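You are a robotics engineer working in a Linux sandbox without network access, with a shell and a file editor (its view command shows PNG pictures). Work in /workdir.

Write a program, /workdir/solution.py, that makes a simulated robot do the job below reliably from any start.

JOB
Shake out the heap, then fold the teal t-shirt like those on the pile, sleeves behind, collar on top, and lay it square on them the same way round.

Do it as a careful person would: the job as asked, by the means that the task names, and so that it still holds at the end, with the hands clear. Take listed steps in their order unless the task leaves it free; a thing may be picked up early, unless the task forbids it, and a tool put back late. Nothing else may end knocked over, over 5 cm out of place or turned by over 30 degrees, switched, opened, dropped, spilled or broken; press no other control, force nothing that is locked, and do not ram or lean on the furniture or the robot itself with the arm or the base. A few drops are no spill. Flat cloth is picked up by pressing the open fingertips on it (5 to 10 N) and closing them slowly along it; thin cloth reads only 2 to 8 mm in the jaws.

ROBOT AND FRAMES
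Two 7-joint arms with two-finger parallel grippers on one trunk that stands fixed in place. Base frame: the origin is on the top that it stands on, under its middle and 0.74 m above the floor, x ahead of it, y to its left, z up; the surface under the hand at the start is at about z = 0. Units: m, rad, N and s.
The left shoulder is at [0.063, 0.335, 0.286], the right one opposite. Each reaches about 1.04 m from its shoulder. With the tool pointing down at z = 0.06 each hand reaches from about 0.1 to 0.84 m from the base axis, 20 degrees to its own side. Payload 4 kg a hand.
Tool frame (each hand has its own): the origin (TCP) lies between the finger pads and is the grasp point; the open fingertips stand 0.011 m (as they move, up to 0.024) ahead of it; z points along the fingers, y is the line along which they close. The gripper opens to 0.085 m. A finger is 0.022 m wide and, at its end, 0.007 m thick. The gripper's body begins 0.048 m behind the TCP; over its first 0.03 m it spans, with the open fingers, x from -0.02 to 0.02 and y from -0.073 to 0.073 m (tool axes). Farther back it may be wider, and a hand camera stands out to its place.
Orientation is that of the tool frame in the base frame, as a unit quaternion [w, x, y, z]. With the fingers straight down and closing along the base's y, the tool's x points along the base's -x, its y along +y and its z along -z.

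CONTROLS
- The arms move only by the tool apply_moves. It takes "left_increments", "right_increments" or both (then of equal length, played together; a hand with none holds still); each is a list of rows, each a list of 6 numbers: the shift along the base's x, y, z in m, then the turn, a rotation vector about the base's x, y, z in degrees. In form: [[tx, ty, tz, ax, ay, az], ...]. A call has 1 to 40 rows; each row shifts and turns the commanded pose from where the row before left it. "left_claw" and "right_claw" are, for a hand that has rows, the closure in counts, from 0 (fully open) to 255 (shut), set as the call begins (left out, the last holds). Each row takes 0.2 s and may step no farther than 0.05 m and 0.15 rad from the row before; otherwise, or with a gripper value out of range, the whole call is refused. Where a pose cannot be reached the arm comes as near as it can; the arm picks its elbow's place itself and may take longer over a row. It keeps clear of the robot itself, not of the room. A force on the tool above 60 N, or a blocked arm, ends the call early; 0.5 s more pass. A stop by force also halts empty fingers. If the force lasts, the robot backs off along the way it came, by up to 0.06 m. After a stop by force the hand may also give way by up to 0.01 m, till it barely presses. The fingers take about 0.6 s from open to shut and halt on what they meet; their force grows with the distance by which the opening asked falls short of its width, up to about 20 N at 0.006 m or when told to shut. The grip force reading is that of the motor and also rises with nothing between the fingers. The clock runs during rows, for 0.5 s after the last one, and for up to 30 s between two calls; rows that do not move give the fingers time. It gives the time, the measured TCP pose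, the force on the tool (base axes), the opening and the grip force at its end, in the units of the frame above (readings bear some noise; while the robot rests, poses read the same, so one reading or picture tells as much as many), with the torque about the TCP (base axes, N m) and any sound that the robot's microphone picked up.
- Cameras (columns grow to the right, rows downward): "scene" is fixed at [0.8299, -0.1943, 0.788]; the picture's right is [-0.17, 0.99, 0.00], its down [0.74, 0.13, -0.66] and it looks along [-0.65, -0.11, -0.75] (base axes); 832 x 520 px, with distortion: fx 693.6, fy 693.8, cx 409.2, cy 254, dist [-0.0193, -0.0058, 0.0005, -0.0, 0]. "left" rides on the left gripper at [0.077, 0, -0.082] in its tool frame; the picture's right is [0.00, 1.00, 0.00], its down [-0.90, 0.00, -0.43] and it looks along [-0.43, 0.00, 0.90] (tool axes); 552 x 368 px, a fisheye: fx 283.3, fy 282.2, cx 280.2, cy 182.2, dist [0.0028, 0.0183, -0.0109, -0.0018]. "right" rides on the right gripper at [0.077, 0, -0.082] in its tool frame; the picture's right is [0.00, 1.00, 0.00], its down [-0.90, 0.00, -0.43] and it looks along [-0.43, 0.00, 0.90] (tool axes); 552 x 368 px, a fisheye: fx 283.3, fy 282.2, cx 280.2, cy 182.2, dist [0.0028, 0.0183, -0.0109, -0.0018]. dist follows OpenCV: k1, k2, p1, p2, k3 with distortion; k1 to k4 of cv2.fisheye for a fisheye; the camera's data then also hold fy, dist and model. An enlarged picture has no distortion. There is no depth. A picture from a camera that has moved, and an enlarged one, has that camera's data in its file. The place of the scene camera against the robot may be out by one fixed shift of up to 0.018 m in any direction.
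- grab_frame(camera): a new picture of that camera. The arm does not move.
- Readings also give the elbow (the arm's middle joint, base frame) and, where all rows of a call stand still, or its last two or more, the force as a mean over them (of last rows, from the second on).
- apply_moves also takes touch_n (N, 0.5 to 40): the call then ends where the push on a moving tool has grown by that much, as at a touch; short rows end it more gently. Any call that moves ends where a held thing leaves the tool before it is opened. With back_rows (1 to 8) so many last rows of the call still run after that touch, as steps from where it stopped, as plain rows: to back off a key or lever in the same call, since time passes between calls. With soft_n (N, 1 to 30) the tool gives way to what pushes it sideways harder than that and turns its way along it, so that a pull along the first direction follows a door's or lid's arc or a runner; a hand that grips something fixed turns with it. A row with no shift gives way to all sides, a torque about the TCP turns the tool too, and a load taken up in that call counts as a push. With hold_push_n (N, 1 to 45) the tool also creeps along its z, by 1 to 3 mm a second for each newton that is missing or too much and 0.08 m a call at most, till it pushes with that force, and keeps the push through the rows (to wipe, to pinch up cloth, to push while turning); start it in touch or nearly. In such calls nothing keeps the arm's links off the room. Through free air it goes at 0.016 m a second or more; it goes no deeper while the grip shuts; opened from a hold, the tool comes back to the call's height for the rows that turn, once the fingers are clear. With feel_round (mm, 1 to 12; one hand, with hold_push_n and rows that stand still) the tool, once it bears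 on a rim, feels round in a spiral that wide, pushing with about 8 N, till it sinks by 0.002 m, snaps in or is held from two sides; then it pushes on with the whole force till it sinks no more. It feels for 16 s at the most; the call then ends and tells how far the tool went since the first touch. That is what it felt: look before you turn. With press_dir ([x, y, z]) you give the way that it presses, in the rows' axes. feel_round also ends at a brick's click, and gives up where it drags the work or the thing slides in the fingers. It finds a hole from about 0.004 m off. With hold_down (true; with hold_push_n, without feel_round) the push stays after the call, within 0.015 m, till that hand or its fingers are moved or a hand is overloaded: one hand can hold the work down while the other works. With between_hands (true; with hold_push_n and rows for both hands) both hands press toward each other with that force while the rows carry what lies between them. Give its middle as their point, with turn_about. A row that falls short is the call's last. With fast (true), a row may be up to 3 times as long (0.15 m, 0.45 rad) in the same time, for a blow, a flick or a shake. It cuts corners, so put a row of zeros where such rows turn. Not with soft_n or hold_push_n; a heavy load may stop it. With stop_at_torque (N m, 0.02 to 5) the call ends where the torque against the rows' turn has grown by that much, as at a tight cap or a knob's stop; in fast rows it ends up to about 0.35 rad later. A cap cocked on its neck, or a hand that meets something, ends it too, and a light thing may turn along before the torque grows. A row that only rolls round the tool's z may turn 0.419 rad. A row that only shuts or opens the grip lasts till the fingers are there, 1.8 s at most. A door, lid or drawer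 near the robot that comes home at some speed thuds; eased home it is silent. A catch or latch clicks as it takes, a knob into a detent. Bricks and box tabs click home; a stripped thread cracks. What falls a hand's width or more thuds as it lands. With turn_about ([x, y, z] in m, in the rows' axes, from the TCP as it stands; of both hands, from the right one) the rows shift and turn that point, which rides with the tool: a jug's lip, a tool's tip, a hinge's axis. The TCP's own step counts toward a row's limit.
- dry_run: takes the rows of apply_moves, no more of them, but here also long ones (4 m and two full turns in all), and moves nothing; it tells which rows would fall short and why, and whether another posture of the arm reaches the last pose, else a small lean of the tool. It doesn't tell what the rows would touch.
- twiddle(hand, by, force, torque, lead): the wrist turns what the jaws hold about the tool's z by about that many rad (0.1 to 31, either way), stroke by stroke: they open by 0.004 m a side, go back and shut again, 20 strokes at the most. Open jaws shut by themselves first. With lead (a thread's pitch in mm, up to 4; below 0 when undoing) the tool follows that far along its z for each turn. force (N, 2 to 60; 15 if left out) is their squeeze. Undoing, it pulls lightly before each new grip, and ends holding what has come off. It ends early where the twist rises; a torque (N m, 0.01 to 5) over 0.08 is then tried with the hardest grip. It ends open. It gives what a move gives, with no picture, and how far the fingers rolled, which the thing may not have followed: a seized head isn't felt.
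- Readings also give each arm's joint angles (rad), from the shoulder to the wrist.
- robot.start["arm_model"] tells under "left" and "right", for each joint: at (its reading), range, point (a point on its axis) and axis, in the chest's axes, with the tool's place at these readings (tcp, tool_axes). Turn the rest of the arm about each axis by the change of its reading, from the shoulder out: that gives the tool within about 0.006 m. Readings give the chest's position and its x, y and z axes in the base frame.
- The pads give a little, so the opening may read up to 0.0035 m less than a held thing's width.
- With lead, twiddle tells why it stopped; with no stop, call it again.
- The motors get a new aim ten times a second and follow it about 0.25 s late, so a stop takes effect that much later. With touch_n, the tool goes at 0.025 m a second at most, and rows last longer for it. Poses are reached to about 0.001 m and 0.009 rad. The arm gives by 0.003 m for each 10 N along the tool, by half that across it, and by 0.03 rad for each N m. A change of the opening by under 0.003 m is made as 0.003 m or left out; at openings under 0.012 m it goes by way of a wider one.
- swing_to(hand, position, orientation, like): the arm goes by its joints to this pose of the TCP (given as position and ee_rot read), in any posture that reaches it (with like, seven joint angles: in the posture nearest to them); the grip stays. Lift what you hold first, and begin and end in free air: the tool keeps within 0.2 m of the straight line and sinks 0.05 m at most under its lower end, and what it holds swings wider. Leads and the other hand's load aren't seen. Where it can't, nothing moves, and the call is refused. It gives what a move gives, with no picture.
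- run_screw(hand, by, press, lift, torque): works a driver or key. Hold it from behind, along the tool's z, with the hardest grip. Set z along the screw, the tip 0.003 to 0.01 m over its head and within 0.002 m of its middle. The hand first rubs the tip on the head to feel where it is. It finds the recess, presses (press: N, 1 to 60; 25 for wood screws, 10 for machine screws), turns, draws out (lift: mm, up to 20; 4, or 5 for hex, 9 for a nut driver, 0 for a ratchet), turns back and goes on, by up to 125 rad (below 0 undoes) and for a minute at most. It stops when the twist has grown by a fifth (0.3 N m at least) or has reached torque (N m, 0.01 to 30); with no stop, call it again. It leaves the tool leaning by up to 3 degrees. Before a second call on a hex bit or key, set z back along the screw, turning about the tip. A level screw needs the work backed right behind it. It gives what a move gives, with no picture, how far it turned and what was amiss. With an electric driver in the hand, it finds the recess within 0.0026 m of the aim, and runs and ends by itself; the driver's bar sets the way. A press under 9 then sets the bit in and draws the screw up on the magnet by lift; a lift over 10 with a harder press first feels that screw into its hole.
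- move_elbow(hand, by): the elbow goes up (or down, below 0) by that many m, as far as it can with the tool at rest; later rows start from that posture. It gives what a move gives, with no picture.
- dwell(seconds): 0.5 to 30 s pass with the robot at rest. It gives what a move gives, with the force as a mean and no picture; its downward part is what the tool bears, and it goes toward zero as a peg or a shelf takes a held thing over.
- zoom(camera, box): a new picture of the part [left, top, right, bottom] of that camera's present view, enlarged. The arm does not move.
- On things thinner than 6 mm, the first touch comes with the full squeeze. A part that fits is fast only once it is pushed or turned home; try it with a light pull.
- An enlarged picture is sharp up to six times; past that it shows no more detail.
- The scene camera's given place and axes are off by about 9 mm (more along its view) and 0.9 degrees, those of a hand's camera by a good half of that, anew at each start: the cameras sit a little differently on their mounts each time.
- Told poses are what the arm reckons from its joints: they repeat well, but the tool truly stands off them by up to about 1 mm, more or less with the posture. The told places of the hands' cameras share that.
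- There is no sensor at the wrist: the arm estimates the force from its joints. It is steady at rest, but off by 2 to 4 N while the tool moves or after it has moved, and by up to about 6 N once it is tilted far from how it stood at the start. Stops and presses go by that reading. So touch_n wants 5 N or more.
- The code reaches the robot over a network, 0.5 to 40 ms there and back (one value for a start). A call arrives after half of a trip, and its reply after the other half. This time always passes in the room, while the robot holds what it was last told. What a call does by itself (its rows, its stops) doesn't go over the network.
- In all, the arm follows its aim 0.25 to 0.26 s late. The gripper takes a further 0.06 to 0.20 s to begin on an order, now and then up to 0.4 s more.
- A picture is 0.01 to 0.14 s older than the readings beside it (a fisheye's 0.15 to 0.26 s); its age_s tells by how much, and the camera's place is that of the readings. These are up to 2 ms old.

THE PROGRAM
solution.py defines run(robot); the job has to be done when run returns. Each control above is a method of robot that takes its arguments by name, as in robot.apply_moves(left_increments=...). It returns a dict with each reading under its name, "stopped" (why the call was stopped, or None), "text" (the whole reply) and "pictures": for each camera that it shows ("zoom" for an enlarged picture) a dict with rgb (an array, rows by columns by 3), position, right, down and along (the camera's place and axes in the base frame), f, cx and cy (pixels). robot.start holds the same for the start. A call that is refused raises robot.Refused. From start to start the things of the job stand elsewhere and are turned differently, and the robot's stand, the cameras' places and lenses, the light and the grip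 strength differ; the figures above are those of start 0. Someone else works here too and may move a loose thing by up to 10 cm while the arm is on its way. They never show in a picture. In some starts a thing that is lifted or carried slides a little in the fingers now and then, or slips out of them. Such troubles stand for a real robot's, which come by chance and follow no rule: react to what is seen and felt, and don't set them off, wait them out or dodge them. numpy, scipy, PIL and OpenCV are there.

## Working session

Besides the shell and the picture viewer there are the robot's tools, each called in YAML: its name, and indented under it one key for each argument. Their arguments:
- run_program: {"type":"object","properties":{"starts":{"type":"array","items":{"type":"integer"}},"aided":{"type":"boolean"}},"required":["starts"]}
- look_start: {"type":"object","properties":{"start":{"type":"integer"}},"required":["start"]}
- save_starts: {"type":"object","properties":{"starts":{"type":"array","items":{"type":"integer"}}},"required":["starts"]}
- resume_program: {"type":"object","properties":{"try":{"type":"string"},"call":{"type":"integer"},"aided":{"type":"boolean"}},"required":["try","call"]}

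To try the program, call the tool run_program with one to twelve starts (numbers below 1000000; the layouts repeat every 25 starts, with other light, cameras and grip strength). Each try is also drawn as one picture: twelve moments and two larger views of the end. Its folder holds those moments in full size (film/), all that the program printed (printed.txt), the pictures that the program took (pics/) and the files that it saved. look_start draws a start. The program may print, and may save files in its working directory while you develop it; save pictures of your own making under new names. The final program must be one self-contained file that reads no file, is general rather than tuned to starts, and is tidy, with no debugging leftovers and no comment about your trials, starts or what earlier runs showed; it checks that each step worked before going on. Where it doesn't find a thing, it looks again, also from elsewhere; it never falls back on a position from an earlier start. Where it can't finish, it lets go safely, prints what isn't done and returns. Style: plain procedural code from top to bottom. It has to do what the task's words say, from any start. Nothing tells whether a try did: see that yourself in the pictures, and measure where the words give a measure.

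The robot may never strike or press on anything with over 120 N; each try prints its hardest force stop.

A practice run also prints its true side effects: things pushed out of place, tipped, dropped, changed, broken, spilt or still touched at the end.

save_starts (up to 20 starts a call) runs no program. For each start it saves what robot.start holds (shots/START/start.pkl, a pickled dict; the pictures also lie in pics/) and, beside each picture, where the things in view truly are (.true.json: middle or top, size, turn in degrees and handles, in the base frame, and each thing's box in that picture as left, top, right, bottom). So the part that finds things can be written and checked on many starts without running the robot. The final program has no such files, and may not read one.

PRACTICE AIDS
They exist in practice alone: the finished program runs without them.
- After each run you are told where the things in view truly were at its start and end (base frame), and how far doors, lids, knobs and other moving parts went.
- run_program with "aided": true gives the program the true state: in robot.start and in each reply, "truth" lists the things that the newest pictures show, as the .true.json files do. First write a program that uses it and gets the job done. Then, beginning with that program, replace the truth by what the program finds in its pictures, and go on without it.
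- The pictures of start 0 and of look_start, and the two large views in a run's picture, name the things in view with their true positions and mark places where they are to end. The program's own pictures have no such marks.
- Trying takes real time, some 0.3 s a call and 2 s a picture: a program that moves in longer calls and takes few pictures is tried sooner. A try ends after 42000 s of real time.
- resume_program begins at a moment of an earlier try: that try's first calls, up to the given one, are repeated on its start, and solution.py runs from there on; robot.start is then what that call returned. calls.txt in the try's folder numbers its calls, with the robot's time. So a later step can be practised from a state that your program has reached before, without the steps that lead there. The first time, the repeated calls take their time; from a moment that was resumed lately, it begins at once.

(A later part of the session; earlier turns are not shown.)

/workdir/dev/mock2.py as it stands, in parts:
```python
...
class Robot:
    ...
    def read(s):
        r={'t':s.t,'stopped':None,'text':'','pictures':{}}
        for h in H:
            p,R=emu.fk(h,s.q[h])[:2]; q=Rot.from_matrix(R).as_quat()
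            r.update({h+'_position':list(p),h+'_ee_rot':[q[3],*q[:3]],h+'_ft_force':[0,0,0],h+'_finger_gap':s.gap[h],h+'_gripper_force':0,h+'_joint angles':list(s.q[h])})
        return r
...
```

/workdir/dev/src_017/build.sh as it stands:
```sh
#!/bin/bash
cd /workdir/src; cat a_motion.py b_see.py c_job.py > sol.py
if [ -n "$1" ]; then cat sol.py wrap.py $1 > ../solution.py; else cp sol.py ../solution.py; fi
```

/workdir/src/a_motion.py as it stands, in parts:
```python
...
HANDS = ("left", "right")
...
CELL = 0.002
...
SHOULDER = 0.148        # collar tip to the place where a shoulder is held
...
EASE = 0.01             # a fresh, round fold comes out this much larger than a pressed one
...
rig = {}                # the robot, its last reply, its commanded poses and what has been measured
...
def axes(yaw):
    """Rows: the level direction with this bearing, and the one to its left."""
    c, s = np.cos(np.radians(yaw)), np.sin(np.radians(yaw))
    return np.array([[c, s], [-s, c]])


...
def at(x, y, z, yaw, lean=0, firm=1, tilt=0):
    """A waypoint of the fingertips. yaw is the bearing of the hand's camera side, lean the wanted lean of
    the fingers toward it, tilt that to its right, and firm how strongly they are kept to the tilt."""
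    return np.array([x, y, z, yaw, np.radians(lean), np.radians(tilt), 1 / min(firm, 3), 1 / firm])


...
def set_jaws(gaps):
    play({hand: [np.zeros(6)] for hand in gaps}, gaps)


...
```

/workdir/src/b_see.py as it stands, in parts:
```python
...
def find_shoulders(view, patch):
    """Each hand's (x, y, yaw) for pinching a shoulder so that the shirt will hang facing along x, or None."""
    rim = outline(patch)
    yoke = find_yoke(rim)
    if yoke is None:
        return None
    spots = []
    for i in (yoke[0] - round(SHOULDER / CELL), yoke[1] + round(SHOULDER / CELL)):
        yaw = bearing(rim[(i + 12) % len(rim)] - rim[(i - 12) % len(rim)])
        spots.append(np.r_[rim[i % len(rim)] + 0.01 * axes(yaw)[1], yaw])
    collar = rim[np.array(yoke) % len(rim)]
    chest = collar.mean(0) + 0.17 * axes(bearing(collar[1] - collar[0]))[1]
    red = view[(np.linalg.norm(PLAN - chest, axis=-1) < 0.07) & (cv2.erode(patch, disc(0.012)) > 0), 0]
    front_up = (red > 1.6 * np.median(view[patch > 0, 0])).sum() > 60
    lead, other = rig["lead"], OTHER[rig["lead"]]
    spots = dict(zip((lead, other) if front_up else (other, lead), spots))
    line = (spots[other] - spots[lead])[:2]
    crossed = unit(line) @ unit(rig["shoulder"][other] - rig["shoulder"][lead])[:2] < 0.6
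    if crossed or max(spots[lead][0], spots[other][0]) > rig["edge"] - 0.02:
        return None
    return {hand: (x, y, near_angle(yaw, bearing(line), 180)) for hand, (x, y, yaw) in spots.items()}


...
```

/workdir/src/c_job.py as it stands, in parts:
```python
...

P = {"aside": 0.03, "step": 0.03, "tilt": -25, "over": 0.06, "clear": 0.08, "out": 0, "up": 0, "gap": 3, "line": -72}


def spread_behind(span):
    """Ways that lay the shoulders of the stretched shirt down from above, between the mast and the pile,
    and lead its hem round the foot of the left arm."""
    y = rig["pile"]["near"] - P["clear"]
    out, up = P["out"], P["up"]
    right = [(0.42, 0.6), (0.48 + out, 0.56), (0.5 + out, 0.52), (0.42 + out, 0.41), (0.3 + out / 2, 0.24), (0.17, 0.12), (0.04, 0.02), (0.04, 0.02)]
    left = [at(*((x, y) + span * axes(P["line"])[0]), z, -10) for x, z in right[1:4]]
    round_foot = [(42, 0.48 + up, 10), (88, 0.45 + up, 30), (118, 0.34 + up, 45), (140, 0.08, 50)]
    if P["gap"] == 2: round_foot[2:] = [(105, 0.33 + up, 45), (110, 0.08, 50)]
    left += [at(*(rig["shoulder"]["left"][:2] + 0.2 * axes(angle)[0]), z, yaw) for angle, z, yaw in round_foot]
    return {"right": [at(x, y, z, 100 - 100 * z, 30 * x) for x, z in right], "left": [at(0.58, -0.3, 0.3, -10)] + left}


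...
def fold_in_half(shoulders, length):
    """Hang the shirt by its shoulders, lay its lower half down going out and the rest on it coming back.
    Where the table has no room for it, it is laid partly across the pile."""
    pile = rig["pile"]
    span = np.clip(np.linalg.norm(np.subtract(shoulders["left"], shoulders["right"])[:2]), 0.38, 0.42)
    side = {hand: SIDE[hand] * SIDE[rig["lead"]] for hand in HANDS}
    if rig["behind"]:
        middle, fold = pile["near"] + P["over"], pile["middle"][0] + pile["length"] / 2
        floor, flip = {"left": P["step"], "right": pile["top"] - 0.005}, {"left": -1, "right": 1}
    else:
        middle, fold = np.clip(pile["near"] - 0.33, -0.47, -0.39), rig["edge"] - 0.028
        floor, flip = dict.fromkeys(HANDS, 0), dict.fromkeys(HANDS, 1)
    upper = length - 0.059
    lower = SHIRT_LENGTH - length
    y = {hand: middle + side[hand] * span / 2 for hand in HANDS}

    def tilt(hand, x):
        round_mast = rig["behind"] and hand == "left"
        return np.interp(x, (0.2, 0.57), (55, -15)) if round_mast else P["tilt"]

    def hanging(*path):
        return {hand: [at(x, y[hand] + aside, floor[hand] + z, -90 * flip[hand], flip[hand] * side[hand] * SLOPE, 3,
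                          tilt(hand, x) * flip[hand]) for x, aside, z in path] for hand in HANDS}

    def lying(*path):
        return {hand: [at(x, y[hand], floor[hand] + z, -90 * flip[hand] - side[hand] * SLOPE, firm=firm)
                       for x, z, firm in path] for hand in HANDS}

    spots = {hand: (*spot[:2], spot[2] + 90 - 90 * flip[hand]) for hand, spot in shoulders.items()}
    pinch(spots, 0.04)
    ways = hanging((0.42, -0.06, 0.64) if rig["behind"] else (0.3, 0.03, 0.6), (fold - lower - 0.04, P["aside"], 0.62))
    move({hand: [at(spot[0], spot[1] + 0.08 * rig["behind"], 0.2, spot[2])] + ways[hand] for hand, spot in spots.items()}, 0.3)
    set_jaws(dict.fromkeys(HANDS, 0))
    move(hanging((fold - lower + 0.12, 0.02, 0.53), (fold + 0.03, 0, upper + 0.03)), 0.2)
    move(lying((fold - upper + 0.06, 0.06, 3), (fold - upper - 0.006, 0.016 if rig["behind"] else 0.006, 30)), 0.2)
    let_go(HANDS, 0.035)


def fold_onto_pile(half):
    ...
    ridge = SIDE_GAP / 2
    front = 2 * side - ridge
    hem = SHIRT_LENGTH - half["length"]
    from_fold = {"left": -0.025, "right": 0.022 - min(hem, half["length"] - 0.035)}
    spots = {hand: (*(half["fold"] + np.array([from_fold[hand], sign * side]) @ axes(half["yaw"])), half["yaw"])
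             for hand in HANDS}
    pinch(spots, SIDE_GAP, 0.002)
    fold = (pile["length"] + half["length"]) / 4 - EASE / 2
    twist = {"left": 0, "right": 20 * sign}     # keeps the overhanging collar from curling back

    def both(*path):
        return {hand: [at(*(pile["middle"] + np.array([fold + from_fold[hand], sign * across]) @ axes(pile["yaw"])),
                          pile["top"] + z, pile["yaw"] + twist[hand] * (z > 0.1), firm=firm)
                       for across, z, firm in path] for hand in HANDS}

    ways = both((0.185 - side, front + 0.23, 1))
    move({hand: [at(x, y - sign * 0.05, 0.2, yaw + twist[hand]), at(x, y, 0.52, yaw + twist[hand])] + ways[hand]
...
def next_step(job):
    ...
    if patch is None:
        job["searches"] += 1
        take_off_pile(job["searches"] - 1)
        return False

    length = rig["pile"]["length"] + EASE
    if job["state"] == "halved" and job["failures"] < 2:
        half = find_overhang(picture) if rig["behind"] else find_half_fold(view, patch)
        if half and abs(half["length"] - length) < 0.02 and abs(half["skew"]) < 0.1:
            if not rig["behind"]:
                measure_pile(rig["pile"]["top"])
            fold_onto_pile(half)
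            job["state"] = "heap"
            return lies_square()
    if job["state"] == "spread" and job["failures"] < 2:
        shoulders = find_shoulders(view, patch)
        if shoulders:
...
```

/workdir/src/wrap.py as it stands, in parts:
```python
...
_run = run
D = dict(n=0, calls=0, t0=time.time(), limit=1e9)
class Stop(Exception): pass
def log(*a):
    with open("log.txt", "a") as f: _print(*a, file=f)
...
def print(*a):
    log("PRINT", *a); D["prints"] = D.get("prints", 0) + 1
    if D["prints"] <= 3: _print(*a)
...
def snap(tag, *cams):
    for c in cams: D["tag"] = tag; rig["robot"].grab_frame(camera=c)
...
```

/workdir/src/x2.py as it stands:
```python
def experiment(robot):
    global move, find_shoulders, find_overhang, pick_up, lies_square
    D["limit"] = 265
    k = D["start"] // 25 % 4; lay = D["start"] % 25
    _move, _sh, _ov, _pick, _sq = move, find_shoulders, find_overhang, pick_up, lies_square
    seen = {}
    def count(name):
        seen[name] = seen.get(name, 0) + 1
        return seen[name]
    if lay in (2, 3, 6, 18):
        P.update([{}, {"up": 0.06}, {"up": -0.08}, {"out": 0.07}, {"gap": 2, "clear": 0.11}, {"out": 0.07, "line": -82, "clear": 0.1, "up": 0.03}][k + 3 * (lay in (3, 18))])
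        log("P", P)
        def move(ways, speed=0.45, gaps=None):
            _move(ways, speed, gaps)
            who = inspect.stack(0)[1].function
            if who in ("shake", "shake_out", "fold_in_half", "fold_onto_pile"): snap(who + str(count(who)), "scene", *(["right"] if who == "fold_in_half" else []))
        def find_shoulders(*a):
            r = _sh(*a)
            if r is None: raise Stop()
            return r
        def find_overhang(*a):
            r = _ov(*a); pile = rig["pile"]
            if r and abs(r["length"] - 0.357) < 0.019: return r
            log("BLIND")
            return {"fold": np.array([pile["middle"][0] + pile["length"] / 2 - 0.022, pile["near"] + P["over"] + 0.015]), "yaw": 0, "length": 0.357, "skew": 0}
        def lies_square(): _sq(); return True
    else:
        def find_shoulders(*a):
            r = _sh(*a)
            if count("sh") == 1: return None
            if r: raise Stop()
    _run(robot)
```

View /workdir/pics/m1.png

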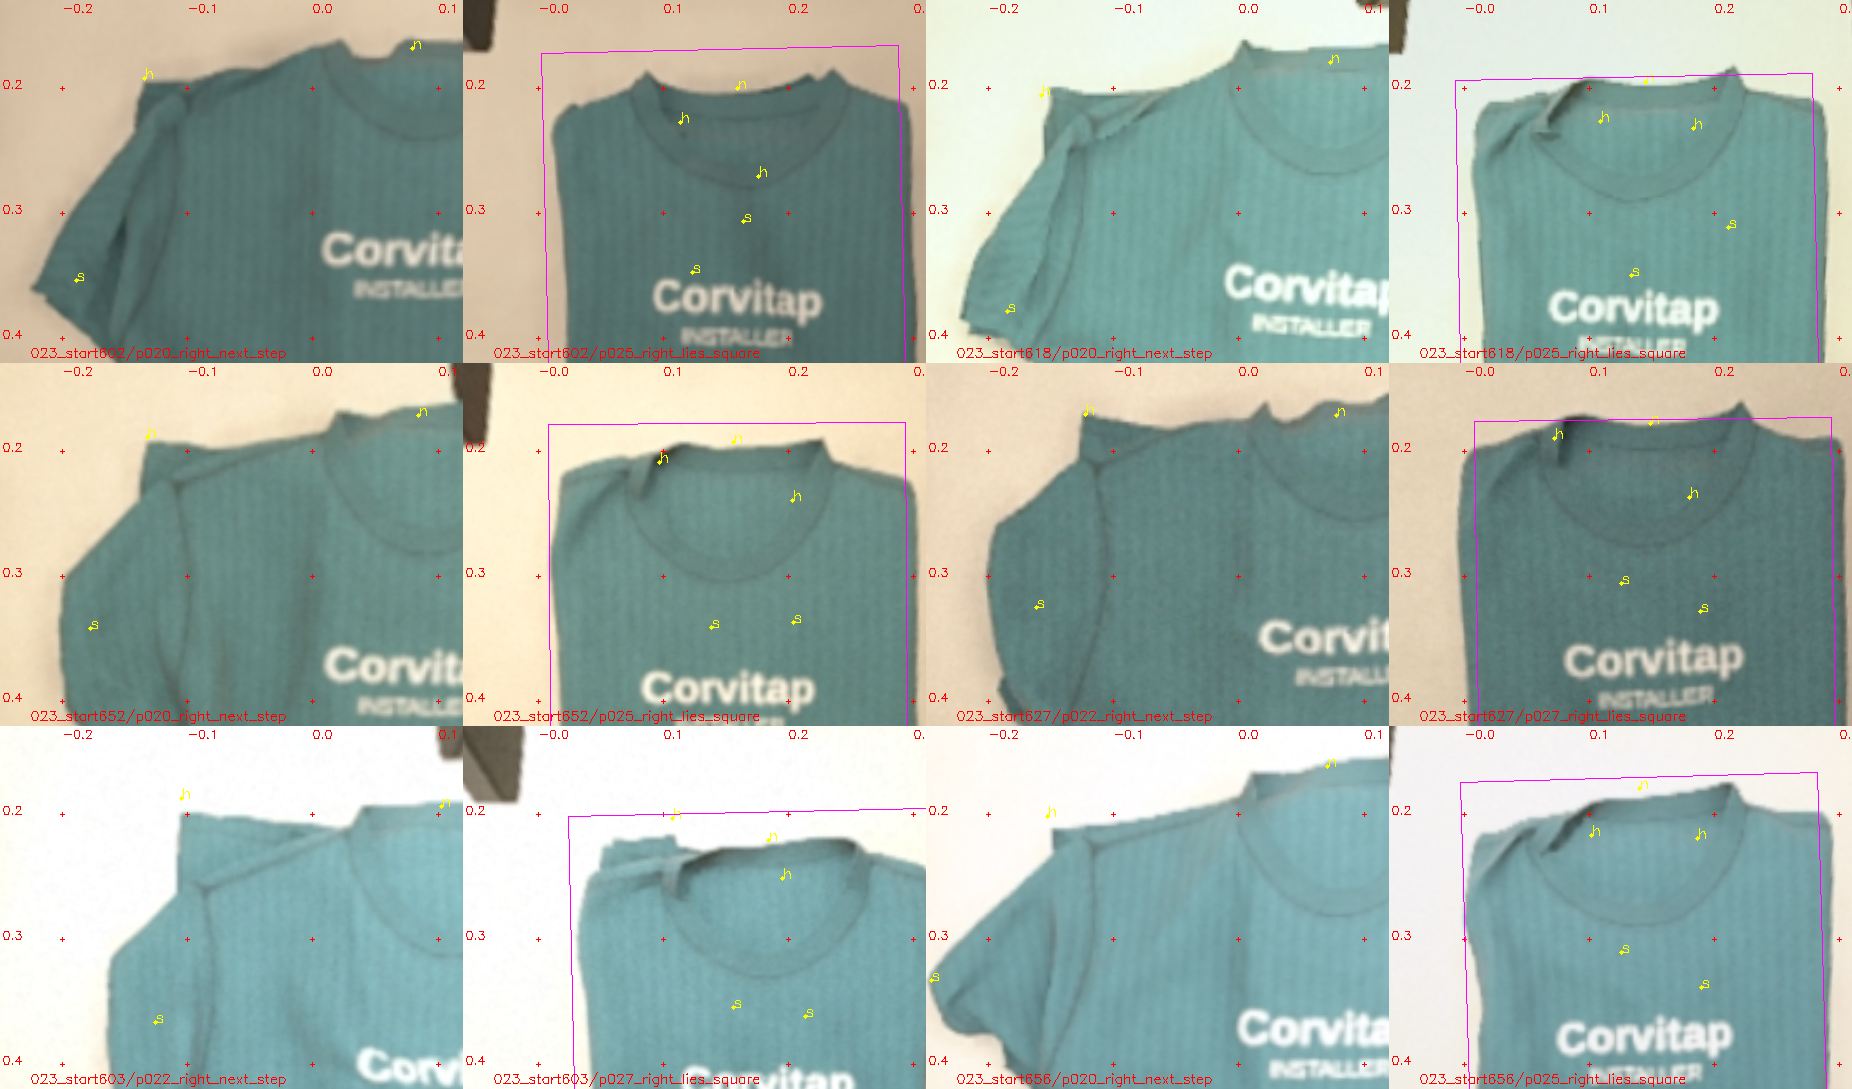

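View /workdir/pics/m.png

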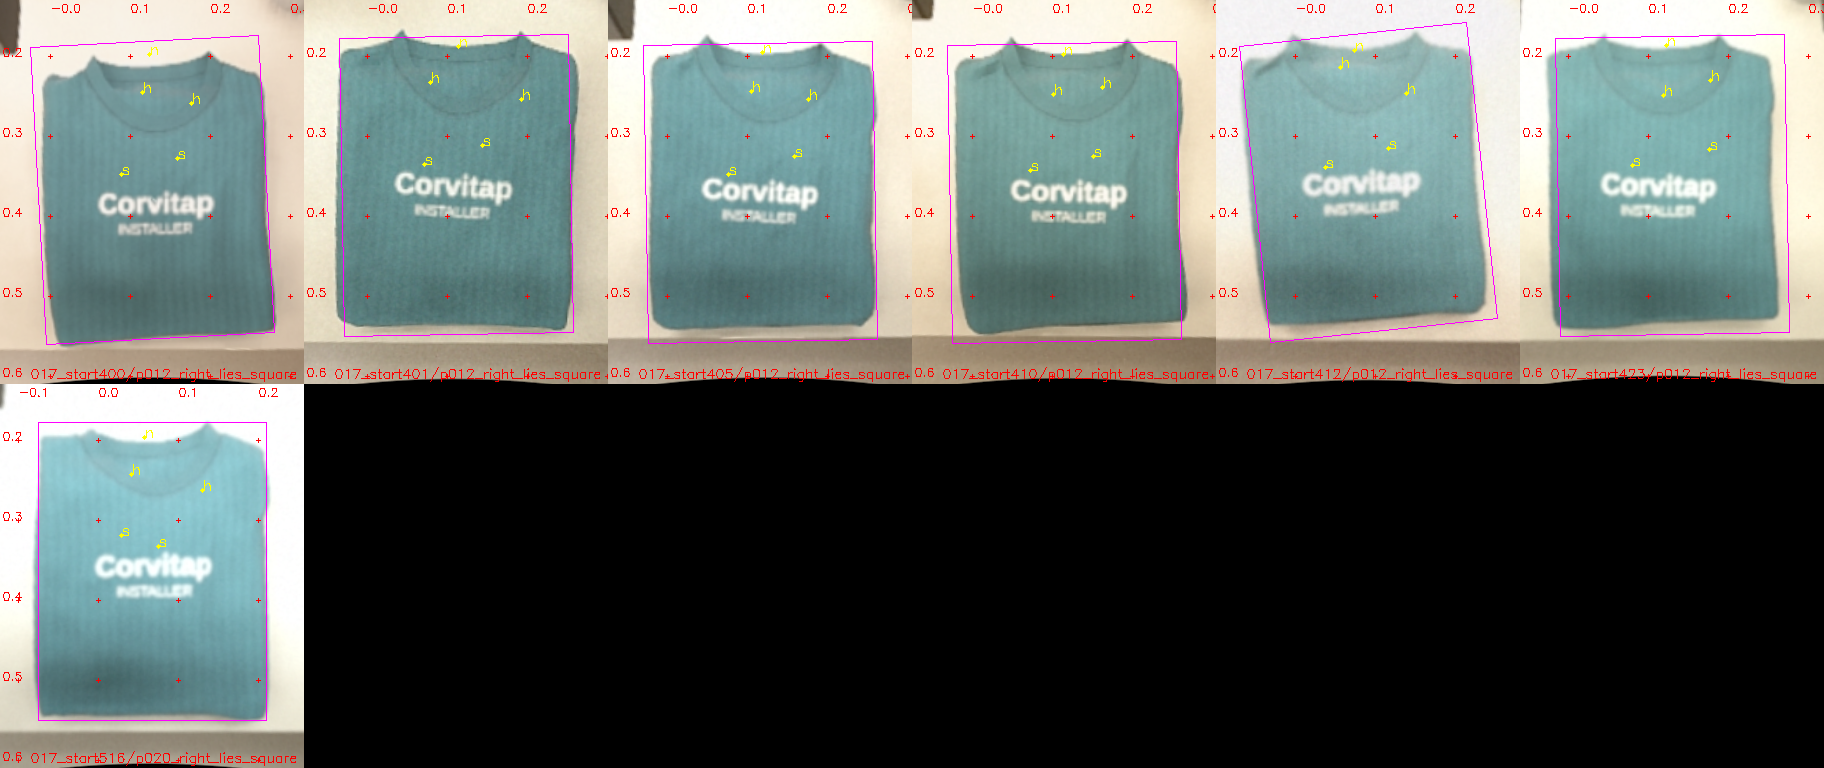

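```bash
cd /workdir && python3 - <<'E'
import re
s=open('src/c_job.py').read()
s=s.replace('''P = {"aside": 0.03, "step": 0.03, "tilt": -25, "over": 0.06, "clear": 0.08, "out": 0, "up": 0, "gap": 3, "line": -72}
''','''P = {"step": 0.03, "turn": 0, "inset": 0.01, "sweep": 0.035, "shoulder": 0.148, "twist": 20}
''')
old=s[s.index('    y = rig["pile"]["near"] - P["clear"]'):s.index('    left += [at(*(rig["shoulder"]')]
s=s.replace(old,'''    y = rig["pile"]["near"] - 0.085
    right = [(0.42, 0.6), (0.49, 0.56), (0.52, 0.52), (0.44, 0.41), (0.31, 0.24), (0.17, 0.12)] + [(0.04, 0.02)] * 2
    left = [at(*((x, y) + span * axes(-71)[0]), z, -10) for x, z in right[1:4]]
    round_foot = [(42, 0.47, 10), (88, 0.44, 30), (118, 0.33, 45), (140, 0.08, 50)]
''')
s=s.replace('P["over"]','0.06').replace('P["aside"]','0.03').replace('P["tilt"]','-25')
s=s.replace('''[:2]), 0.38, 0.42)''','''[:2]), 0.38 + 1.8 * (P["shoulder"] - 0.148), 0.42)''')
s=s.replace('upper = length - 0.059','upper = length - 0.059 - 0.39 * (P["shoulder"] - 0.148) + 0.01 - P["inset"]')
s=s.replace('{"left": P["step"], "right"','{"left": P["turn"], "right"')
s=s.replace('at(x, y[hand] + aside, floor[hand] + z, -90','at(x, y[hand] + aside, floor[hand] + z + (P["step"] - P["turn"]) * (z > 0.5 and hand == "left" and rig["behind"]), -90')
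s=s.replace('''0.016 if rig["behind"] else 0.006, 30)), 0.2)
''','''0.012 if rig["behind"] else 0.006, 30)), 0.2)
    if P["sweep"]:
        set_jaws(dict.fromkeys(HANDS, 0.035))
        move(lying((fold - upper - 0.015, 0.018, 30), (fold - upper - 0.006 - P["sweep"], 0.02, 3)), 0.08)
''')
s=s.replace('"right": pile["top"] - 0.005}','"right": pile["top"]}')
s=s.replace('"right": 20 * sign}','"right": P["twist"] * sign}')
open('src/c_job.py','w').write(s)
s=open('src/b_see.py').read()
s=s.replace('for i in (yoke[0] - round(SHOULDER / CELL), yoke[1] + round(SHOULDER / CELL))','for i in (yoke[0] - round(P["shoulder"] / CELL), yoke[1] + round(P["shoulder"] / CELL))').replace('+ 0.01 * axes(yaw)[1]','+ P["inset"] * axes(yaw)[1]')
open('src/b_see.py','w').write(s)
open('src/x2.py','w').write('''def experiment(robot):
    global move, find_shoulders, find_overhang, pick_up, lies_square
    D["limit"] = 250
    k = D["start"] // 25 % 3; lay = D["start"] % 25
    _move, _sh, _ov, _pick, _sq = move, find_shoulders, find_overhang, pick_up, lies_square
    seen = {}
    def count(name):
        seen[name] = seen.get(name, 0) + 1
        return seen[name]
    j = (2, 3, 6, 18).index(lay)
    P.update([{}, {"step": 0}, {"step": 0.015, "turn": 0.015}][k])
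    P.update([{}, {"inset": 0.005, "sweep": 0}, {"inset": 0.005}, {"inset": 0.007, "shoulder": 0.125}][(j + k) % 4])
    P.update(twist=[20, 10][j % 2])
    log("P", P)
    def move(ways, speed=0.45, gaps=None):
        _move(ways, speed, gaps)
        who = inspect.stack(0)[1].function
        if who in ("fold_in_half", "fold_onto_pile"): snap(who + str(count(who)), "right", *(["left"] if who == "fold_in_half" else []))
    def find_shoulders(*a):
        r = _sh(*a)
        if r is None: raise Stop()
        return r
    def find_overhang(*a):
        r = _ov(*a)
        if not r: raise Stop()
        if abs(r["length"] - rig["pile"]["length"] - EASE) > 0.019: log("BLIND"); D["any_length"] = True
        return r
    def lies_square(): _sq(); return True
    _run(robot)
''')
s=open('src/c_job.py').read()
s=s.replace('abs(half["length"] - length) < 0.02 and','abs(half["length"] - length) < P.get("slack", 0.02) and')
open('src/c_job.py','w').write(s)
s=open('src/x2.py').read().replace('D["any_length"] = True','P["slack"] = 0.06'); open('src/x2.py','w').write(s)
E
cd src && ./build.sh x2.py && cd .. && python3 dev/names.py; for s in 677 703 731; do python3 dev/mock2.py $s 0.155 0 q 2>&1 | tail -6 | cut -c1-200; done; python3 -c "
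for s in [677,678,681,693,702,703,706,718,727,728,731,743]: print(s,s//25%3,s%25,end='; ')"
```

```text
unused: []
  File "/workdir/dev/mock2.py", line 62, in scenario
    r=Robot(start,quiet); st=m.STEPS; m.STEPS=0; m.print=lambda *a:None; m.run(r); m.STEPS=st
  File "/workdir/dev/mock2.py", line 15, in __init__
    s.start=pickle.load(open(f'/workdir/shots/{start}/start.pkl','rb')); emu.set_arms(s.start); s.turned=start%25 in(2,3,6,18)
                        ~~~~^^^^^^^^^^^^^^^^^^^^^^^^^^^^^^^^^^^^^^^^^^
FileNotFoundError: [Errno 2] No such file or directory: '/workdir/shots/677/start.pkl'
  File "/workdir/dev/mock2.py", line 62, in scenario
    r=Robot(start,quiet); st=m.STEPS; m.STEPS=0; m.print=lambda *a:None; m.run(r); m.STEPS=st
  File "/workdir/dev/mock2.py", line 15, in __init__
    s.start=pickle.load(open(f'/workdir/shots/{start}/start.pkl','rb')); emu.set_arms(s.start); s.turned=start%25 in(2,3,6,18)
                        ~~~~^^^^^^^^^^^^^^^^^^^^^^^^^^^^^^^^^^^^^^^^^^
FileNotFoundError: [Errno 2] No such file or directory: '/workdir/shots/703/start.pkl'
  File "/workdir/dev/mock2.py", line 62, in scenario
    r=Robot(start,quiet); st=m.STEPS; m.STEPS=0; m.print=lambda *a:None; m.run(r); m.STEPS=st
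  File "/workdir/dev/mock2.py", line 15, in __init__
    s.start=pickle.load(open(f'/workdir/shots/{start}/start.pkl','rb')); emu.set_arms(s.start); s.turned=start%25 in(2,3,6,18)
                        ~~~~^^^^^^^^^^^^^^^^^^^^^^^^^^^^^^^^^^^^^^^^^^
FileNotFoundError: [Errno 2] No such file or directory: '/workdir/shots/731/start.pkl'
677 0 2; 678 0 3; 681 0 6; 693 0 18; 702 1 2; 703 1 3; 706 1 6; 718 1 18; 727 2 2; 728 2 3; 731 2 6; 743 2 18; 
```

```bash
cd /workdir && sed -n 55,200p dev/mock2.py; python3 dev/mock2.py 2 0.155 0 q 2>&1 | tail -12 | cut -c1-200;  python3 dev/mock2.py 3 0.175 0 q 2>&1 | tail -12 | cut -c1-200
```

```text
        for f in np.linspace(0,1,15):
            s.q[hand]=q0+f*(q1-q0); s.check(); p=emu.fk(hand,s.q[hand])[0]
            dev=max(dev,np.linalg.norm(np.linspace(a,b,50)-p,axis=1).min()); sink=max(sink,min(a[2],b[2])-p[2])
        s.t+=0.8+abs(q0-q1).max()/0.35
        return s.end(f'swing d{dev:.2f} off{abs(q1-like).max():.2f}'+(' BAD' if dev>0.19 or sink>0.045 else ''))
    def dwell(s,seconds): s.t+=seconds; return s.read()
def scenario(m,start,py,yaw,quiet=False,px=0.365):
    r=Robot(start,quiet); st=m.STEPS; m.STEPS=0; m.print=lambda *a:None; m.run(r); m.STEPS=st
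    def W(p):
        p=np.r_[p[:2],0.]; return m.to_work((p-[0.2,-0.4,0])@emu.RZ(-135) if r.turned else p)[:2]
    r.W=W
    def fp(*a):
        mid=W([px,py]); y=m.bearing(W(np.array([px,py])+m.axes(yaw)[0])-mid)
        return dict(middle=mid,yaw=y,length=.347,width=.27,top=.038,near=mid[1]-.138,slant=90,print=mid+np.array([[.02,-.04],[.02,.04]])@m.axes(y))
    m.find_pile=fp; m.true_up_camera=lambda *a:0.038; m.find_table_edge=lambda p:0.575; m.take_picture=lambda h:h; m.plan_view=lambda p,z:p
    return r
def blob(m,c,rad=0.04): return (np.linalg.norm(m.PLAN-c,axis=-1)<rad).astype(np.uint8)
if __name__=='__main__':
    m=load('/workdir/src/sol.py'); start,py,yaw=int(sys.argv[1]),float(sys.argv[2]),float(sys.argv[3]); r=scenario(m,start,py,yaw,len(sys.argv)>4)
    try:
        m.survey(); m.pick_up(*r.W([0.25,-0.234]),130)
        m.teal_patches=lambda *a:[blob(m,m.where('right')[:2]+[0.13,-0.05] if r.turned else m.where('left')[:2]+[0.04,-0.11])]
        m.shake_out(); m.look_beside(0.43,-0.39)
        m.fold_in_half({'right':(0.2,-0.085,-12),'left':(0.5,-0.35,-70)} if r.turned else {'left':(0.23,-0.145,-20),'right':(0.5,-0.44,-76)},0.357); m.look_beside(0.43,-0.39)
        m.fold_onto_pile(dict(fold=np.array([0.52,0.06 if r.turned else -0.4]),yaw=0,length=.357)); m.lies_square(); m.stand_clear()
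    except RuntimeError as e: print('FAIL',e,[f'{f.name}:{f.lineno}' for f in traceback.extract_tb(e.__traceback__)][1:-2])
    if r.quiet: print(start,py,yaw,'t',round(r.t)); print(*r.bad,sep='\n')
2 0.155 0.0 t 148
 40 t= 84.7 shake_out    r19 gap 0.16 wall 0.12 lamp 0.27 mast 0.126 -0.006 lim j3 -0.32 j6 0.12 [0.74 -0.73 0.54] 11 [0.7 -0. -3.4 1.1 0.1 1.9 0.1] [0.51 -0.07 0.54] 26 [2.2 0.7 -1.3 0.4 0.8 1.8 0.4]
 41 t= 89.4 shake_out    r21 gap 0.15 wall 0.12 lamp 0.46 mast 0.054 -0.004 lim j3 -0.31 j4 0.09 [0.23 -0.55 0.1 ] 8 [0.4 0.8 -1.5 2.4 0.9 1.  0.5] [0.04 -0.06 0.04] 13 [2.5 0.8 -1.1 2.4 1.  0.8 -0.3]
3 0.175 0.0 t 143
 40 t= 84.0 shake_out    r17 gap 0.18 wall 0.12 lamp 0.27 mast 0.125 0.051 lim j3 -0.28 j6 0.08 [0.74 -0.71 0.54] 11 [0.7 -0. -3.3 1.1 0.1 1.9 0.1] [0.51 -0.05 0.54] 27 [-0.4 -0.6 -2.2 0.5 -0.9 1.8 0.
 41 t= 88.7 shake_out    r21 gap 0.34 wall 0.12 lamp 0.46 mast 0.054 0.076 lim j3 -0.27 j4 0.08 [0.23 -0.55 0.1 ] 8 [0.4 0.8 -1.5 2.4 0.9 1.  0.5] [0.04 -0.04 0.04] 10 [0.6 -0.6 -2.5 2.4 -0.7 0.5 1.7]
```

```bash
cd /workdir && for s in 602 606 656 653; do echo == $s; grep -E " (shake<|take_lowest_corner<|shake_out<|swing_to swing<swing_to_point)" runs/023_start$s/log.txt | grep -v dwell | sed -E 's/\[[0-9]+s //; s/F\[[^]]*\]//g; s/ +/ /g' | cut -c1-200; done; python3 dev/mock2.py 2 0.155 0 2>&1 | sed -n '24,42p' | cut -c1-200
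```

```text
== 602
t=83.9 c44] shake<shake_out | l [ 0.681 -0.419 0.324] g85.2/0 q[ 0.7 -0.2 -2.3 1.6 -0.2 1.4 -0.3] | r [ 0.417 -0.078 0.885] g6.0/11 q[ 0.4 -0.4 -1.3 0.4 -0.6 1.3 -0.3]
t=91.2 c46] shake<shake_out | l [ 0.681 -0.419 0.324] g85.2/0 q[ 0.7 -0.2 -2.3 1.6 -0.2 1.4 -0.3] | r [ 0.417 -0.078 0.884] g6.0/11 q[ 0.4 -0.4 -1.3 0.4 -0.6 1.3 -0.3]
t=93.8 c47] take_lowest_corner<shake_out | l [ 0.681 -0.419 0.324] g85.2/0 q[ 0.7 -0.2 -2.3 1.6 -0.2 1.4 -0.3] | r [ 0.656 -0.142 0.802] g6.0/11 q[-0.2 -0.7 -1.5 0.4 -0.7 0.9 -0.4]
t=98.5 c48] swing_to swing<swing_to_point | l [ 0.681 -0.419 0.324] g85.2/0 q[ 0.7 -0.2 -2.3 1.6 -0.2 1.4 -0.3] | r [ 0.658 -0.142 0.801] g6.0/11 q[-0.3 -0.6 -2.5 0.5 0.3 0.8 -0.7]
t=102.5 c49] take_lowest_corner<shake_out | l [ 0.625 -0.304 0.304] g85.2/0 q[ 0.3 -0.4 -2.6 1.5 0.1 1.3 1.5] | r [ 0.279 -0.064 0.622] g6.0/11 q[ 0.1 -0.1 -2.6 0.8 0.1 1.9 -0.5]
t=117.3 c60] shake_out<next_step | l [ 0.693 -0.676 0.544] g3.2/43 q[ 1. 0.1 -3. 1.2 0.1 1.9 0.2] | r [ 0.492 -0.07 0.542] g6.0/10 q[-0.6 -0.5 -2.6 0.5 -0.6 1.8 0.8]
t=122.4 c62] shake_out<next_step | l [ 0.24 -0.546 0.104] g3.2/42 q[ 0.5 1.4 -2. 2.4 1. 1.6 0. ] | r [ 0.043 -0.061 0.044] g4.4/42 q[ 0.3 -0.5 -2.7 2.5 -0.5 0.5 1.5]
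t=135.9 c70] swing_to swing<swing_to_point | l [ 0.487 -0.289 0.155] g40.4/0 q[ 0.2 -0.7 -1.9 1.9 -0.7 1.1 0. ] | r [ 0.141 -0.076 0.154] g40.8/0 q[ 0.8 -0.4 -1.7 2.3 -0.6 0.9 0.1]
t=172.5 c93] swing_to swing<swing_to_point | l [ 0.464 -0.055 0.157] g60.5/0 q[-0.4 -0.9 -2.5 1. -0.5 1.4 1.8] | r [ 0.205 -0.061 0.156] g60.1/0 q[ 0.5 -0.5 -1.9 2.1 -0.6 0.9 0.2]
== 606
t=79.1 c44] shake<shake_out | l [ 0.681 -0.429 0.325] g85.3/0 q[ 0.7 -0.2 -2.3 1.6 -0.2 1.4 -0.3] | r [ 0.417 -0.076 0.885] g6.8/9 q[ 0.4 -0.4 -1.2 0.4 -0.7 1.4 -0.3]
t=86.4 c46] shake<shake_out | l [ 0.681 -0.429 0.325] g85.3/0 q[ 0.7 -0.2 -2.3 1.6 -0.2 1.4 -0.3] | r [ 0.417 -0.077 0.884] g6.8/9 q[ 0.4 -0.4 -1.2 0.4 -0.7 1.4 -0.2]
t=90.1 c47] swing_to swing<swing_to_point | l [ 0.681 -0.429 0.325] g85.3/0 q[ 0.7 -0.2 -2.3 1.6 -0.2 1.4 -0.3] | r [ 0.417 -0.076 0.886] g6.8/9 q[ 0.3 -0.2 -2.1 0.4 0.2 1.3 -0.4]
t=92.1 c48] take_lowest_corner<shake_out | l [ 0.681 -0.429 0.325] g85.3/0 q[ 0.7 -0.2 -2.3 1.6 -0.2 1.4 -0.3] | r [ 0.658 -0.142 0.801] g6.8/8 q[-0.2 -0.6 -2.1 0.4 -0. 0.8 -0.6]
t=96.0 c49] take_lowest_corner<shake_out | l [ 0.625 -0.303 0.303] g85.3/0 q[ 0.3 -0.4 -2.6 1.5 0.1 1.4 1.5] | r [ 0.281 -0.073 0.622] g6.8/8 q[ 0.2 -0.1 -2.5 0.8 0.1 1.9 -0.5]
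t=113.8 c60] shake_out<next_step | l [ 0.708 -0.727 0.544] g3.6/30 q[ 1. 0. -3.1 1.1 0.1 1.8 0.1] | r [ 0.492 -0.08 0.542] g6.5/8 q[-0.4 -0.6 -2.1 0.5 -0.9 1.9 0.9]
t=119.4 c62] shake_out<next_step | l [ 0.234 -0.547 0.104] g3.6/30 q[ 0.5 1.4 -2. 2.4 1. 1.6 0. ] | r [ 0.044 -0.07 0.043] g6.5/8 q[ 0.5 -0.6 -2.3 2.5 -0.7 0.6 1.8]
== 656
t=81.9 c44] shake<shake_out | l [ 0.681 -0.424 0.323] g85.3/0 q[ 0.7 -0.2 -2.3 1.6 -0.2 1.4 -0.3] | r [ 0.416 -0.077 0.885] g6.3/5 q[ 0.4 -0.4 -1.2 0.4 -0.7 1.4 -0.2]
t=89.3 c46] shake<shake_out | l [ 0.681 -0.424 0.323] g85.3/0 q[ 0.7 -0.2 -2.3 1.6 -0.2 1.4 -0.3] | r [ 0.417 -0.076 0.885] g6.3/6 q[ 0.4 -0.4 -1.2 0.4 -0.7 1.4 -0.2]
t=93.0 c47] swing_to swing<swing_to_point | l [ 0.681 -0.424 0.323] g85.3/0 q[ 0.7 -0.2 -2.3 1.6 -0.2 1.4 -0.3] | r [ 0.417 -0.076 0.885] g6.3/5 q[ 0.3 -0.2 -2.1 0.4 0.2 1.3 -0.4]
t=95.5 c48] take_lowest_corner<shake_out | l [ 0.681 -0.424 0.323] g85.3/0 q[ 0.7 -0.2 -2.3 1.6 -0.2 1.4 -0.3] | r [ 0.657 -0.141 0.802] g6.3/5 q[-0.2 -0.6 -2.2 0.4 -0. 0.8 -0.6]
t=99.5 c49] take_lowest_corner<shake_out | l [ 0.626 -0.304 0.303] g85.3/0 q[ 0.3 -0.4 -2.6 1.5 0.1 1.3 1.5] | r [ 0.28 -0.075 0.623] g6.3/5 q[ 0.2 -0.1 -2.5 0.8 0.1 1.9 -0.5]
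t=116.8 c60] shake_out<next_step | l [ 0.698 -0.702 0.543] g3.6/34 q[ 1.1 0.1 -3. 1.2 0.1 1.8 0.1] | r [ 0.492 -0.081 0.542] g6.3/5 q[-0.5 -0.6 -2.2 0.5 -0.9 1.9 0.8]
t=121.3 c62] shake_out<next_step | l [ 0.238 -0.547 0.103] g3.6/33 q[ 0.5 1.3 -1.9 2.4 1. 1.5 0.1] | r [ 0.044 -0.072 0.044] g6.1/5 q[ 0.5 -0.6 -2.4 2.4 -0.7 0.6 1.8]
== 653
t=90.2 c50] shake<shake_out | l [ 0.68 -0.447 0.324] g85.1/0 q[ 0.7 -0.2 -2.3 1.6 -0.2 1.4 -0.3] | r [ 0.417 -0.076 0.885] g6.1/15 q[ 0.5 -0.4 -1.2 0.4 -0.7 1.4 -0.2]
t=97.5 c52] shake<shake_out | l [ 0.68 -0.447 0.324] g85.1/0 q[ 0.7 -0.2 -2.3 1.6 -0.2 1.4 -0.3] | r [ 0.418 -0.077 0.885] g6.1/16 q[ 0.5 -0.4 -1.2 0.4 -0.6 1.3 -0.2]
t=100.5 c53] swing_to swing<swing_to_point | l [ 0.68 -0.447 0.324] g85.1/0 q[ 0.7 -0.2 -2.3 1.6 -0.2 1.4 -0.3] | r [ 0.417 -0.076 0.885] g6.1/15 q[ 0.4 -0.2 -2.1 0.4 0.2 1.3 -0.4]
t=102.4 c54] take_lowest_corner<shake_out | l [ 0.68 -0.447 0.324] g85.1/0 q[ 0.7 -0.2 -2.3 1.6 -0.2 1.4 -0.3] | r [ 0.658 -0.142 0.801] g6.1/15 q[-0.2 -0.6 -2.1 0.4 -0. 0.9 -0.6]
t=106.2 c55] take_lowest_corner<shake_out | l [ 0.626 -0.303 0.303] g85.1/0 q[ 0.3 -0.4 -2.6 1.4 0. 1.4 1.6] | r [ 0.28 -0.048 0.622] g6.1/15 q[ 0.3 -0.1 -2.5 0.8 0.1 1.9 -0.5]
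t=112.6 c58] take_lowest_corner<shake_out | l [ 0.626 -0.304 0.303] g85.1/0 q[ 0.3 -0.4 -2.6 1.4 0. 1.4 1.5] | r [ 0.283 -0.048 0.472] g6.1/15 q[ 0.4 -0. -2.5 1.4 0.2 1.5 -0.6]
t=117.4 c61] swing_to swing<swing_to_point | l [ 0.626 -0.304 0.303] g85.1/0 q[ 0.3 -0.4 -2.6 1.4 0. 1.4 1.5] | r [ 0.283 -0.046 0.473] g6.1/15 q[ 1.1 -0.3 -1.4 1.3 -0.2 1.5 -0.3]
t=135.3 c70] shake_out<next_step | l [ 0.646 -0.648 0.545] g2.7/45 q[ 0.9 0.2 -3. 1.2 0.1 1.9 0.3] | r [ 0.561 -0.083 0.541] g4.9/45 q[-0.5 -0.6 -2.2 0.4 -1. 1.8 0.9]
t=140.5 c72] shake_out<next_step | l [ 0.226 -0.551 0.105] g2.3/45 q[ 0.5 1.3 -1.9 2.4 1. 1.5 0.1] | r [ 0.046 -0.064 0.043] g4.9/45 q[ 0.6 -0.6 -2.4 2.4 -0.7 0.6 1.8]
 30 t= 69.5 take_lowest_ r 6 gap 0.25 wall 0.12 lamp 0.23 mast 0.242 0.133 lim j6 0.66 j4 0.40 [0.68 -0.43 0.32] 0 [0.6 -0.2 -2.4 1.6 -0.2 1.4 -0.3] [0.66 -0.14 0.8 ] 86 [-0.2 -0.7 -1.6 0.4 -0.6 0.9 -
 31 t= 73.2 take_lowest_ r16 gap 0.17 wall 0.12 lamp 0.27 mast 0.242 0.074 lim j3 0.36 j6 0.11 [0.63 -0.3  0.3 ] 15 [0.2 -0.4 -2.7 1.5 0.1 1.4 1.5] [0.28 -0.06 0.62] 24 [0.6 -0.2 -1.7 0.8 -0.2 1.9 -0.
 32 t= 74.7 pinch        r 5 gap 0.17 wall 0.12 lamp 0.27 mast 0.113 0.114 lim j3 0.35 j6 0.13 [0.44 -0.12 0.15] 2 [-0.5 -0.8 -2.7 1.3 -0.3 1.1 1.9] [0.28 -0.06 0.62] 24 [0.6 -0.2 -1.7 0.8 -0.2 1.9 -0
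 33 t= 75.8 pinch        r 3 gap 0.19 wall 0.12 lamp 0.27 mast 0.115 0.114 lim j3 0.28 j6 0.13 [0.44 -0.12 0.04] 0 [-0.5 -0.9 -2.8 1.4 -0.4 0.9 2. ] [0.28 -0.06 0.62] 24 [0.6 -0.2 -1.7 0.8 -0.2 1.9 -0
 34 t= 76.9 pinch        r 3 gap 0.24 wall 0.12 lamp 0.27 mast 0.123 0.114 lim j3 0.27 j6 0.13 [0.44 -0.12 0.02] 0 [-0.5 -0.9 -2.8 1.4 -0.4 0.9 2. ] [0.28 -0.06 0.62] 24 [0.6 -0.2 -1.7 0.8 -0.2 1.9 -0
 40 t= 84.7 shake_out    r19 gap 0.16 wall 0.12 lamp 0.27 mast 0.126 -0.006 lim j3 -0.32 j6 0.12 [0.74 -0.73 0.54] 11 [0.7 -0. -3.4 1.1 0.1 1.9 0.1] [0.51 -0.07 0.54] 26 [2.2 0.7 -1.3 0.4 0.8 1.8 0.4]
 41 t= 89.4 shake_out    r21 gap 0.15 wall 0.12 lamp 0.46 mast 0.054 -0.004 lim j3 -0.31 j4 0.09 [0.23 -0.55 0.1 ] 8 [0.4 0.8 -1.5 2.4 0.9 1.  0.5] [0.04 -0.06 0.04] 13 [2.5 0.8 -1.1 2.4 1.  0.8 -0.3]
 43 t= 91.2 let_go       r 3 gap 0.14 wall 0.12 lamp 0.55 mast 0.070 0.036 lim j4 0.11 j4 0.10 [0.24 -0.55 0.17] 2 [0.2 0.7 -1.8 2.4 0.7 1.1 0.6] [0.05 -0.07 0.17] 15 [1.9 0.7 -1.7 2.3 0.5 1.1 0.2]
 44 t= 93.1 look_down    r 7 gap 0.14 wall 0.12 lamp 0.41 mast 0.084 0.045 lim j4 0.14 j4 0.30 [0.68 -0.43 0.32] 0 [0.4 -0.2 -2.6 1.6 -0.1 1.4 -0.4] [0.33 -0.1  0.48] 13 [1.8 0.3 -1.3 1.2 0.4 1.7 -0.6
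 45 t= 94.6 pinch        r 5 gap 0.22 wall 0.12 lamp 0.44 mast 0.150 0.065 lim j3 0.44 j4 0.34 [0.5 -0.35 0.15] 0 [0. -0.4 -2.4 2.1 -0.3 0.8 -0.3] [0.2 -0.08 0.15] 2 [2.  0.4 -1.1 2.2 0.5 0.8 -1.2]
 46 t= 99.3 untwist      swing d0.07 off0.06 gap 0.22 wall 0.10 lamp 0.47 mast 0.150 0.121 lim j4 0.48 j4 0.34 [0.5 -0.35 0.15] 0 [0. -0.4 -2.4 2.1 -0.3 0.8 -0.3] [0.2 -0.08 0.15] 2 [0.6 -0.5 -1.8 2.2
 47 t=101.3 untwist      swing d0.01 off0.06 gap 0.22 wall 0.12 lamp 0.51 mast 0.150 0.181 lim j4 0.48 j4 0.34 [0.5 -0.35 0.15] 0 [0.3 -0.5 -2.  2. -0.6 0.9 0. ] [0.2 -0.08 0.15] 2 [0.6 -0.5 -1.8 2.2 
 48 t=102.4 pinch        r 3 gap 0.22 wall 0.12 lamp 0.52 mast 0.134 0.157 lim j4 0.35 j4 0.22 [0.5 -0.35 0.04] 0 [0.1 -0.7 -2.3 2.2 -0.9 0.7 0.3] [0.2 -0.08 0.04] 0 [0.2 -0.7 -2.3 2.3 -1.  0.6 0.5]
 49 t=103.3 pinch        r 2 gap 0.22 wall 0.12 lamp 0.55 mast 0.129 0.153 lim j4 0.35 j4 0.21 [0.5 -0.35 0.02] 0 [0. -0.8 -2.3 2.2 -1.  0.6 0.4] [0.2 -0.08 0.02] 0 [0.2 -0.7 -2.3 2.3 -1.1 0.6 0.6]
 54 t=110.4 fold_in_half r19 gap 0.20 wall 0.05 lamp 0.32 mast 0.037 0.170 lim j6 0.17 j4 0.24 [0.22 -0.1  0.66] 56 [-0.4 -0.6 -1.9 0.4 -0.1 1.6 0.5] [0.18 0.3 0.67] 59 [1. -0.7 -1.3 0.4 -0.6 1.7 -2.3
 56 t=114.4 fold_in_half r14 gap 0.26 wall 0.06 lamp 0.36 mast 0.049 0.242 lim j6 0.27 j6 0.37 [0.56 -0.13 0.35] 25 [0.1 -0.5 -2.1 1.4 -0.6 1.1 0.2] [0.55 0.28 0.38] 47 [0.3 -1.1 -1.6 0.4 -0.8 1.3 -2.
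 57 t=117.5 fold_in_half r13 gap 0.21 wall 0.12 lamp 0.62 mast 0.058 0.242 lim j3 0.77 j4 0.40 [0.24 -0.12 0.04] 2 [-0.7 -1. -2.3 1.4 -0.8 1.  0.5] [0.23 0.28 0.07] 0 [0.7 -1.2 -1.9 1.3 -1.1 1.4 -2.3]
 59 t=119.3 fold_in_half r 3 gap 0.19 wall 0.11 lamp 0.73 mast 0.059 0.242 lim j3 0.79 j6 0.62 [0.2 -0.12 0.04] 8 [-0.6 -1.1 -2.2 1.3 -0.8 1.  0.4] [0.2 0.28 0.08] 0 [0.8 -1.2 -1.8 1.4 -1.1 1.4 -2.3]
 61 t=121.1 let_go       r 3 gap 0.19 wall 0.11 lamp 0.68 mast 0.067 0.242 lim j6 0.64 j6 0.48 [0.21 -0.12 0.17] 15 [-0.6 -1. -2.1 1.1 -0.6 1.4 0.2] [0.2 0.28 0.17] 0 [0.8 -1. -1.8 1.3 -1.  1.6 -2.4]
```

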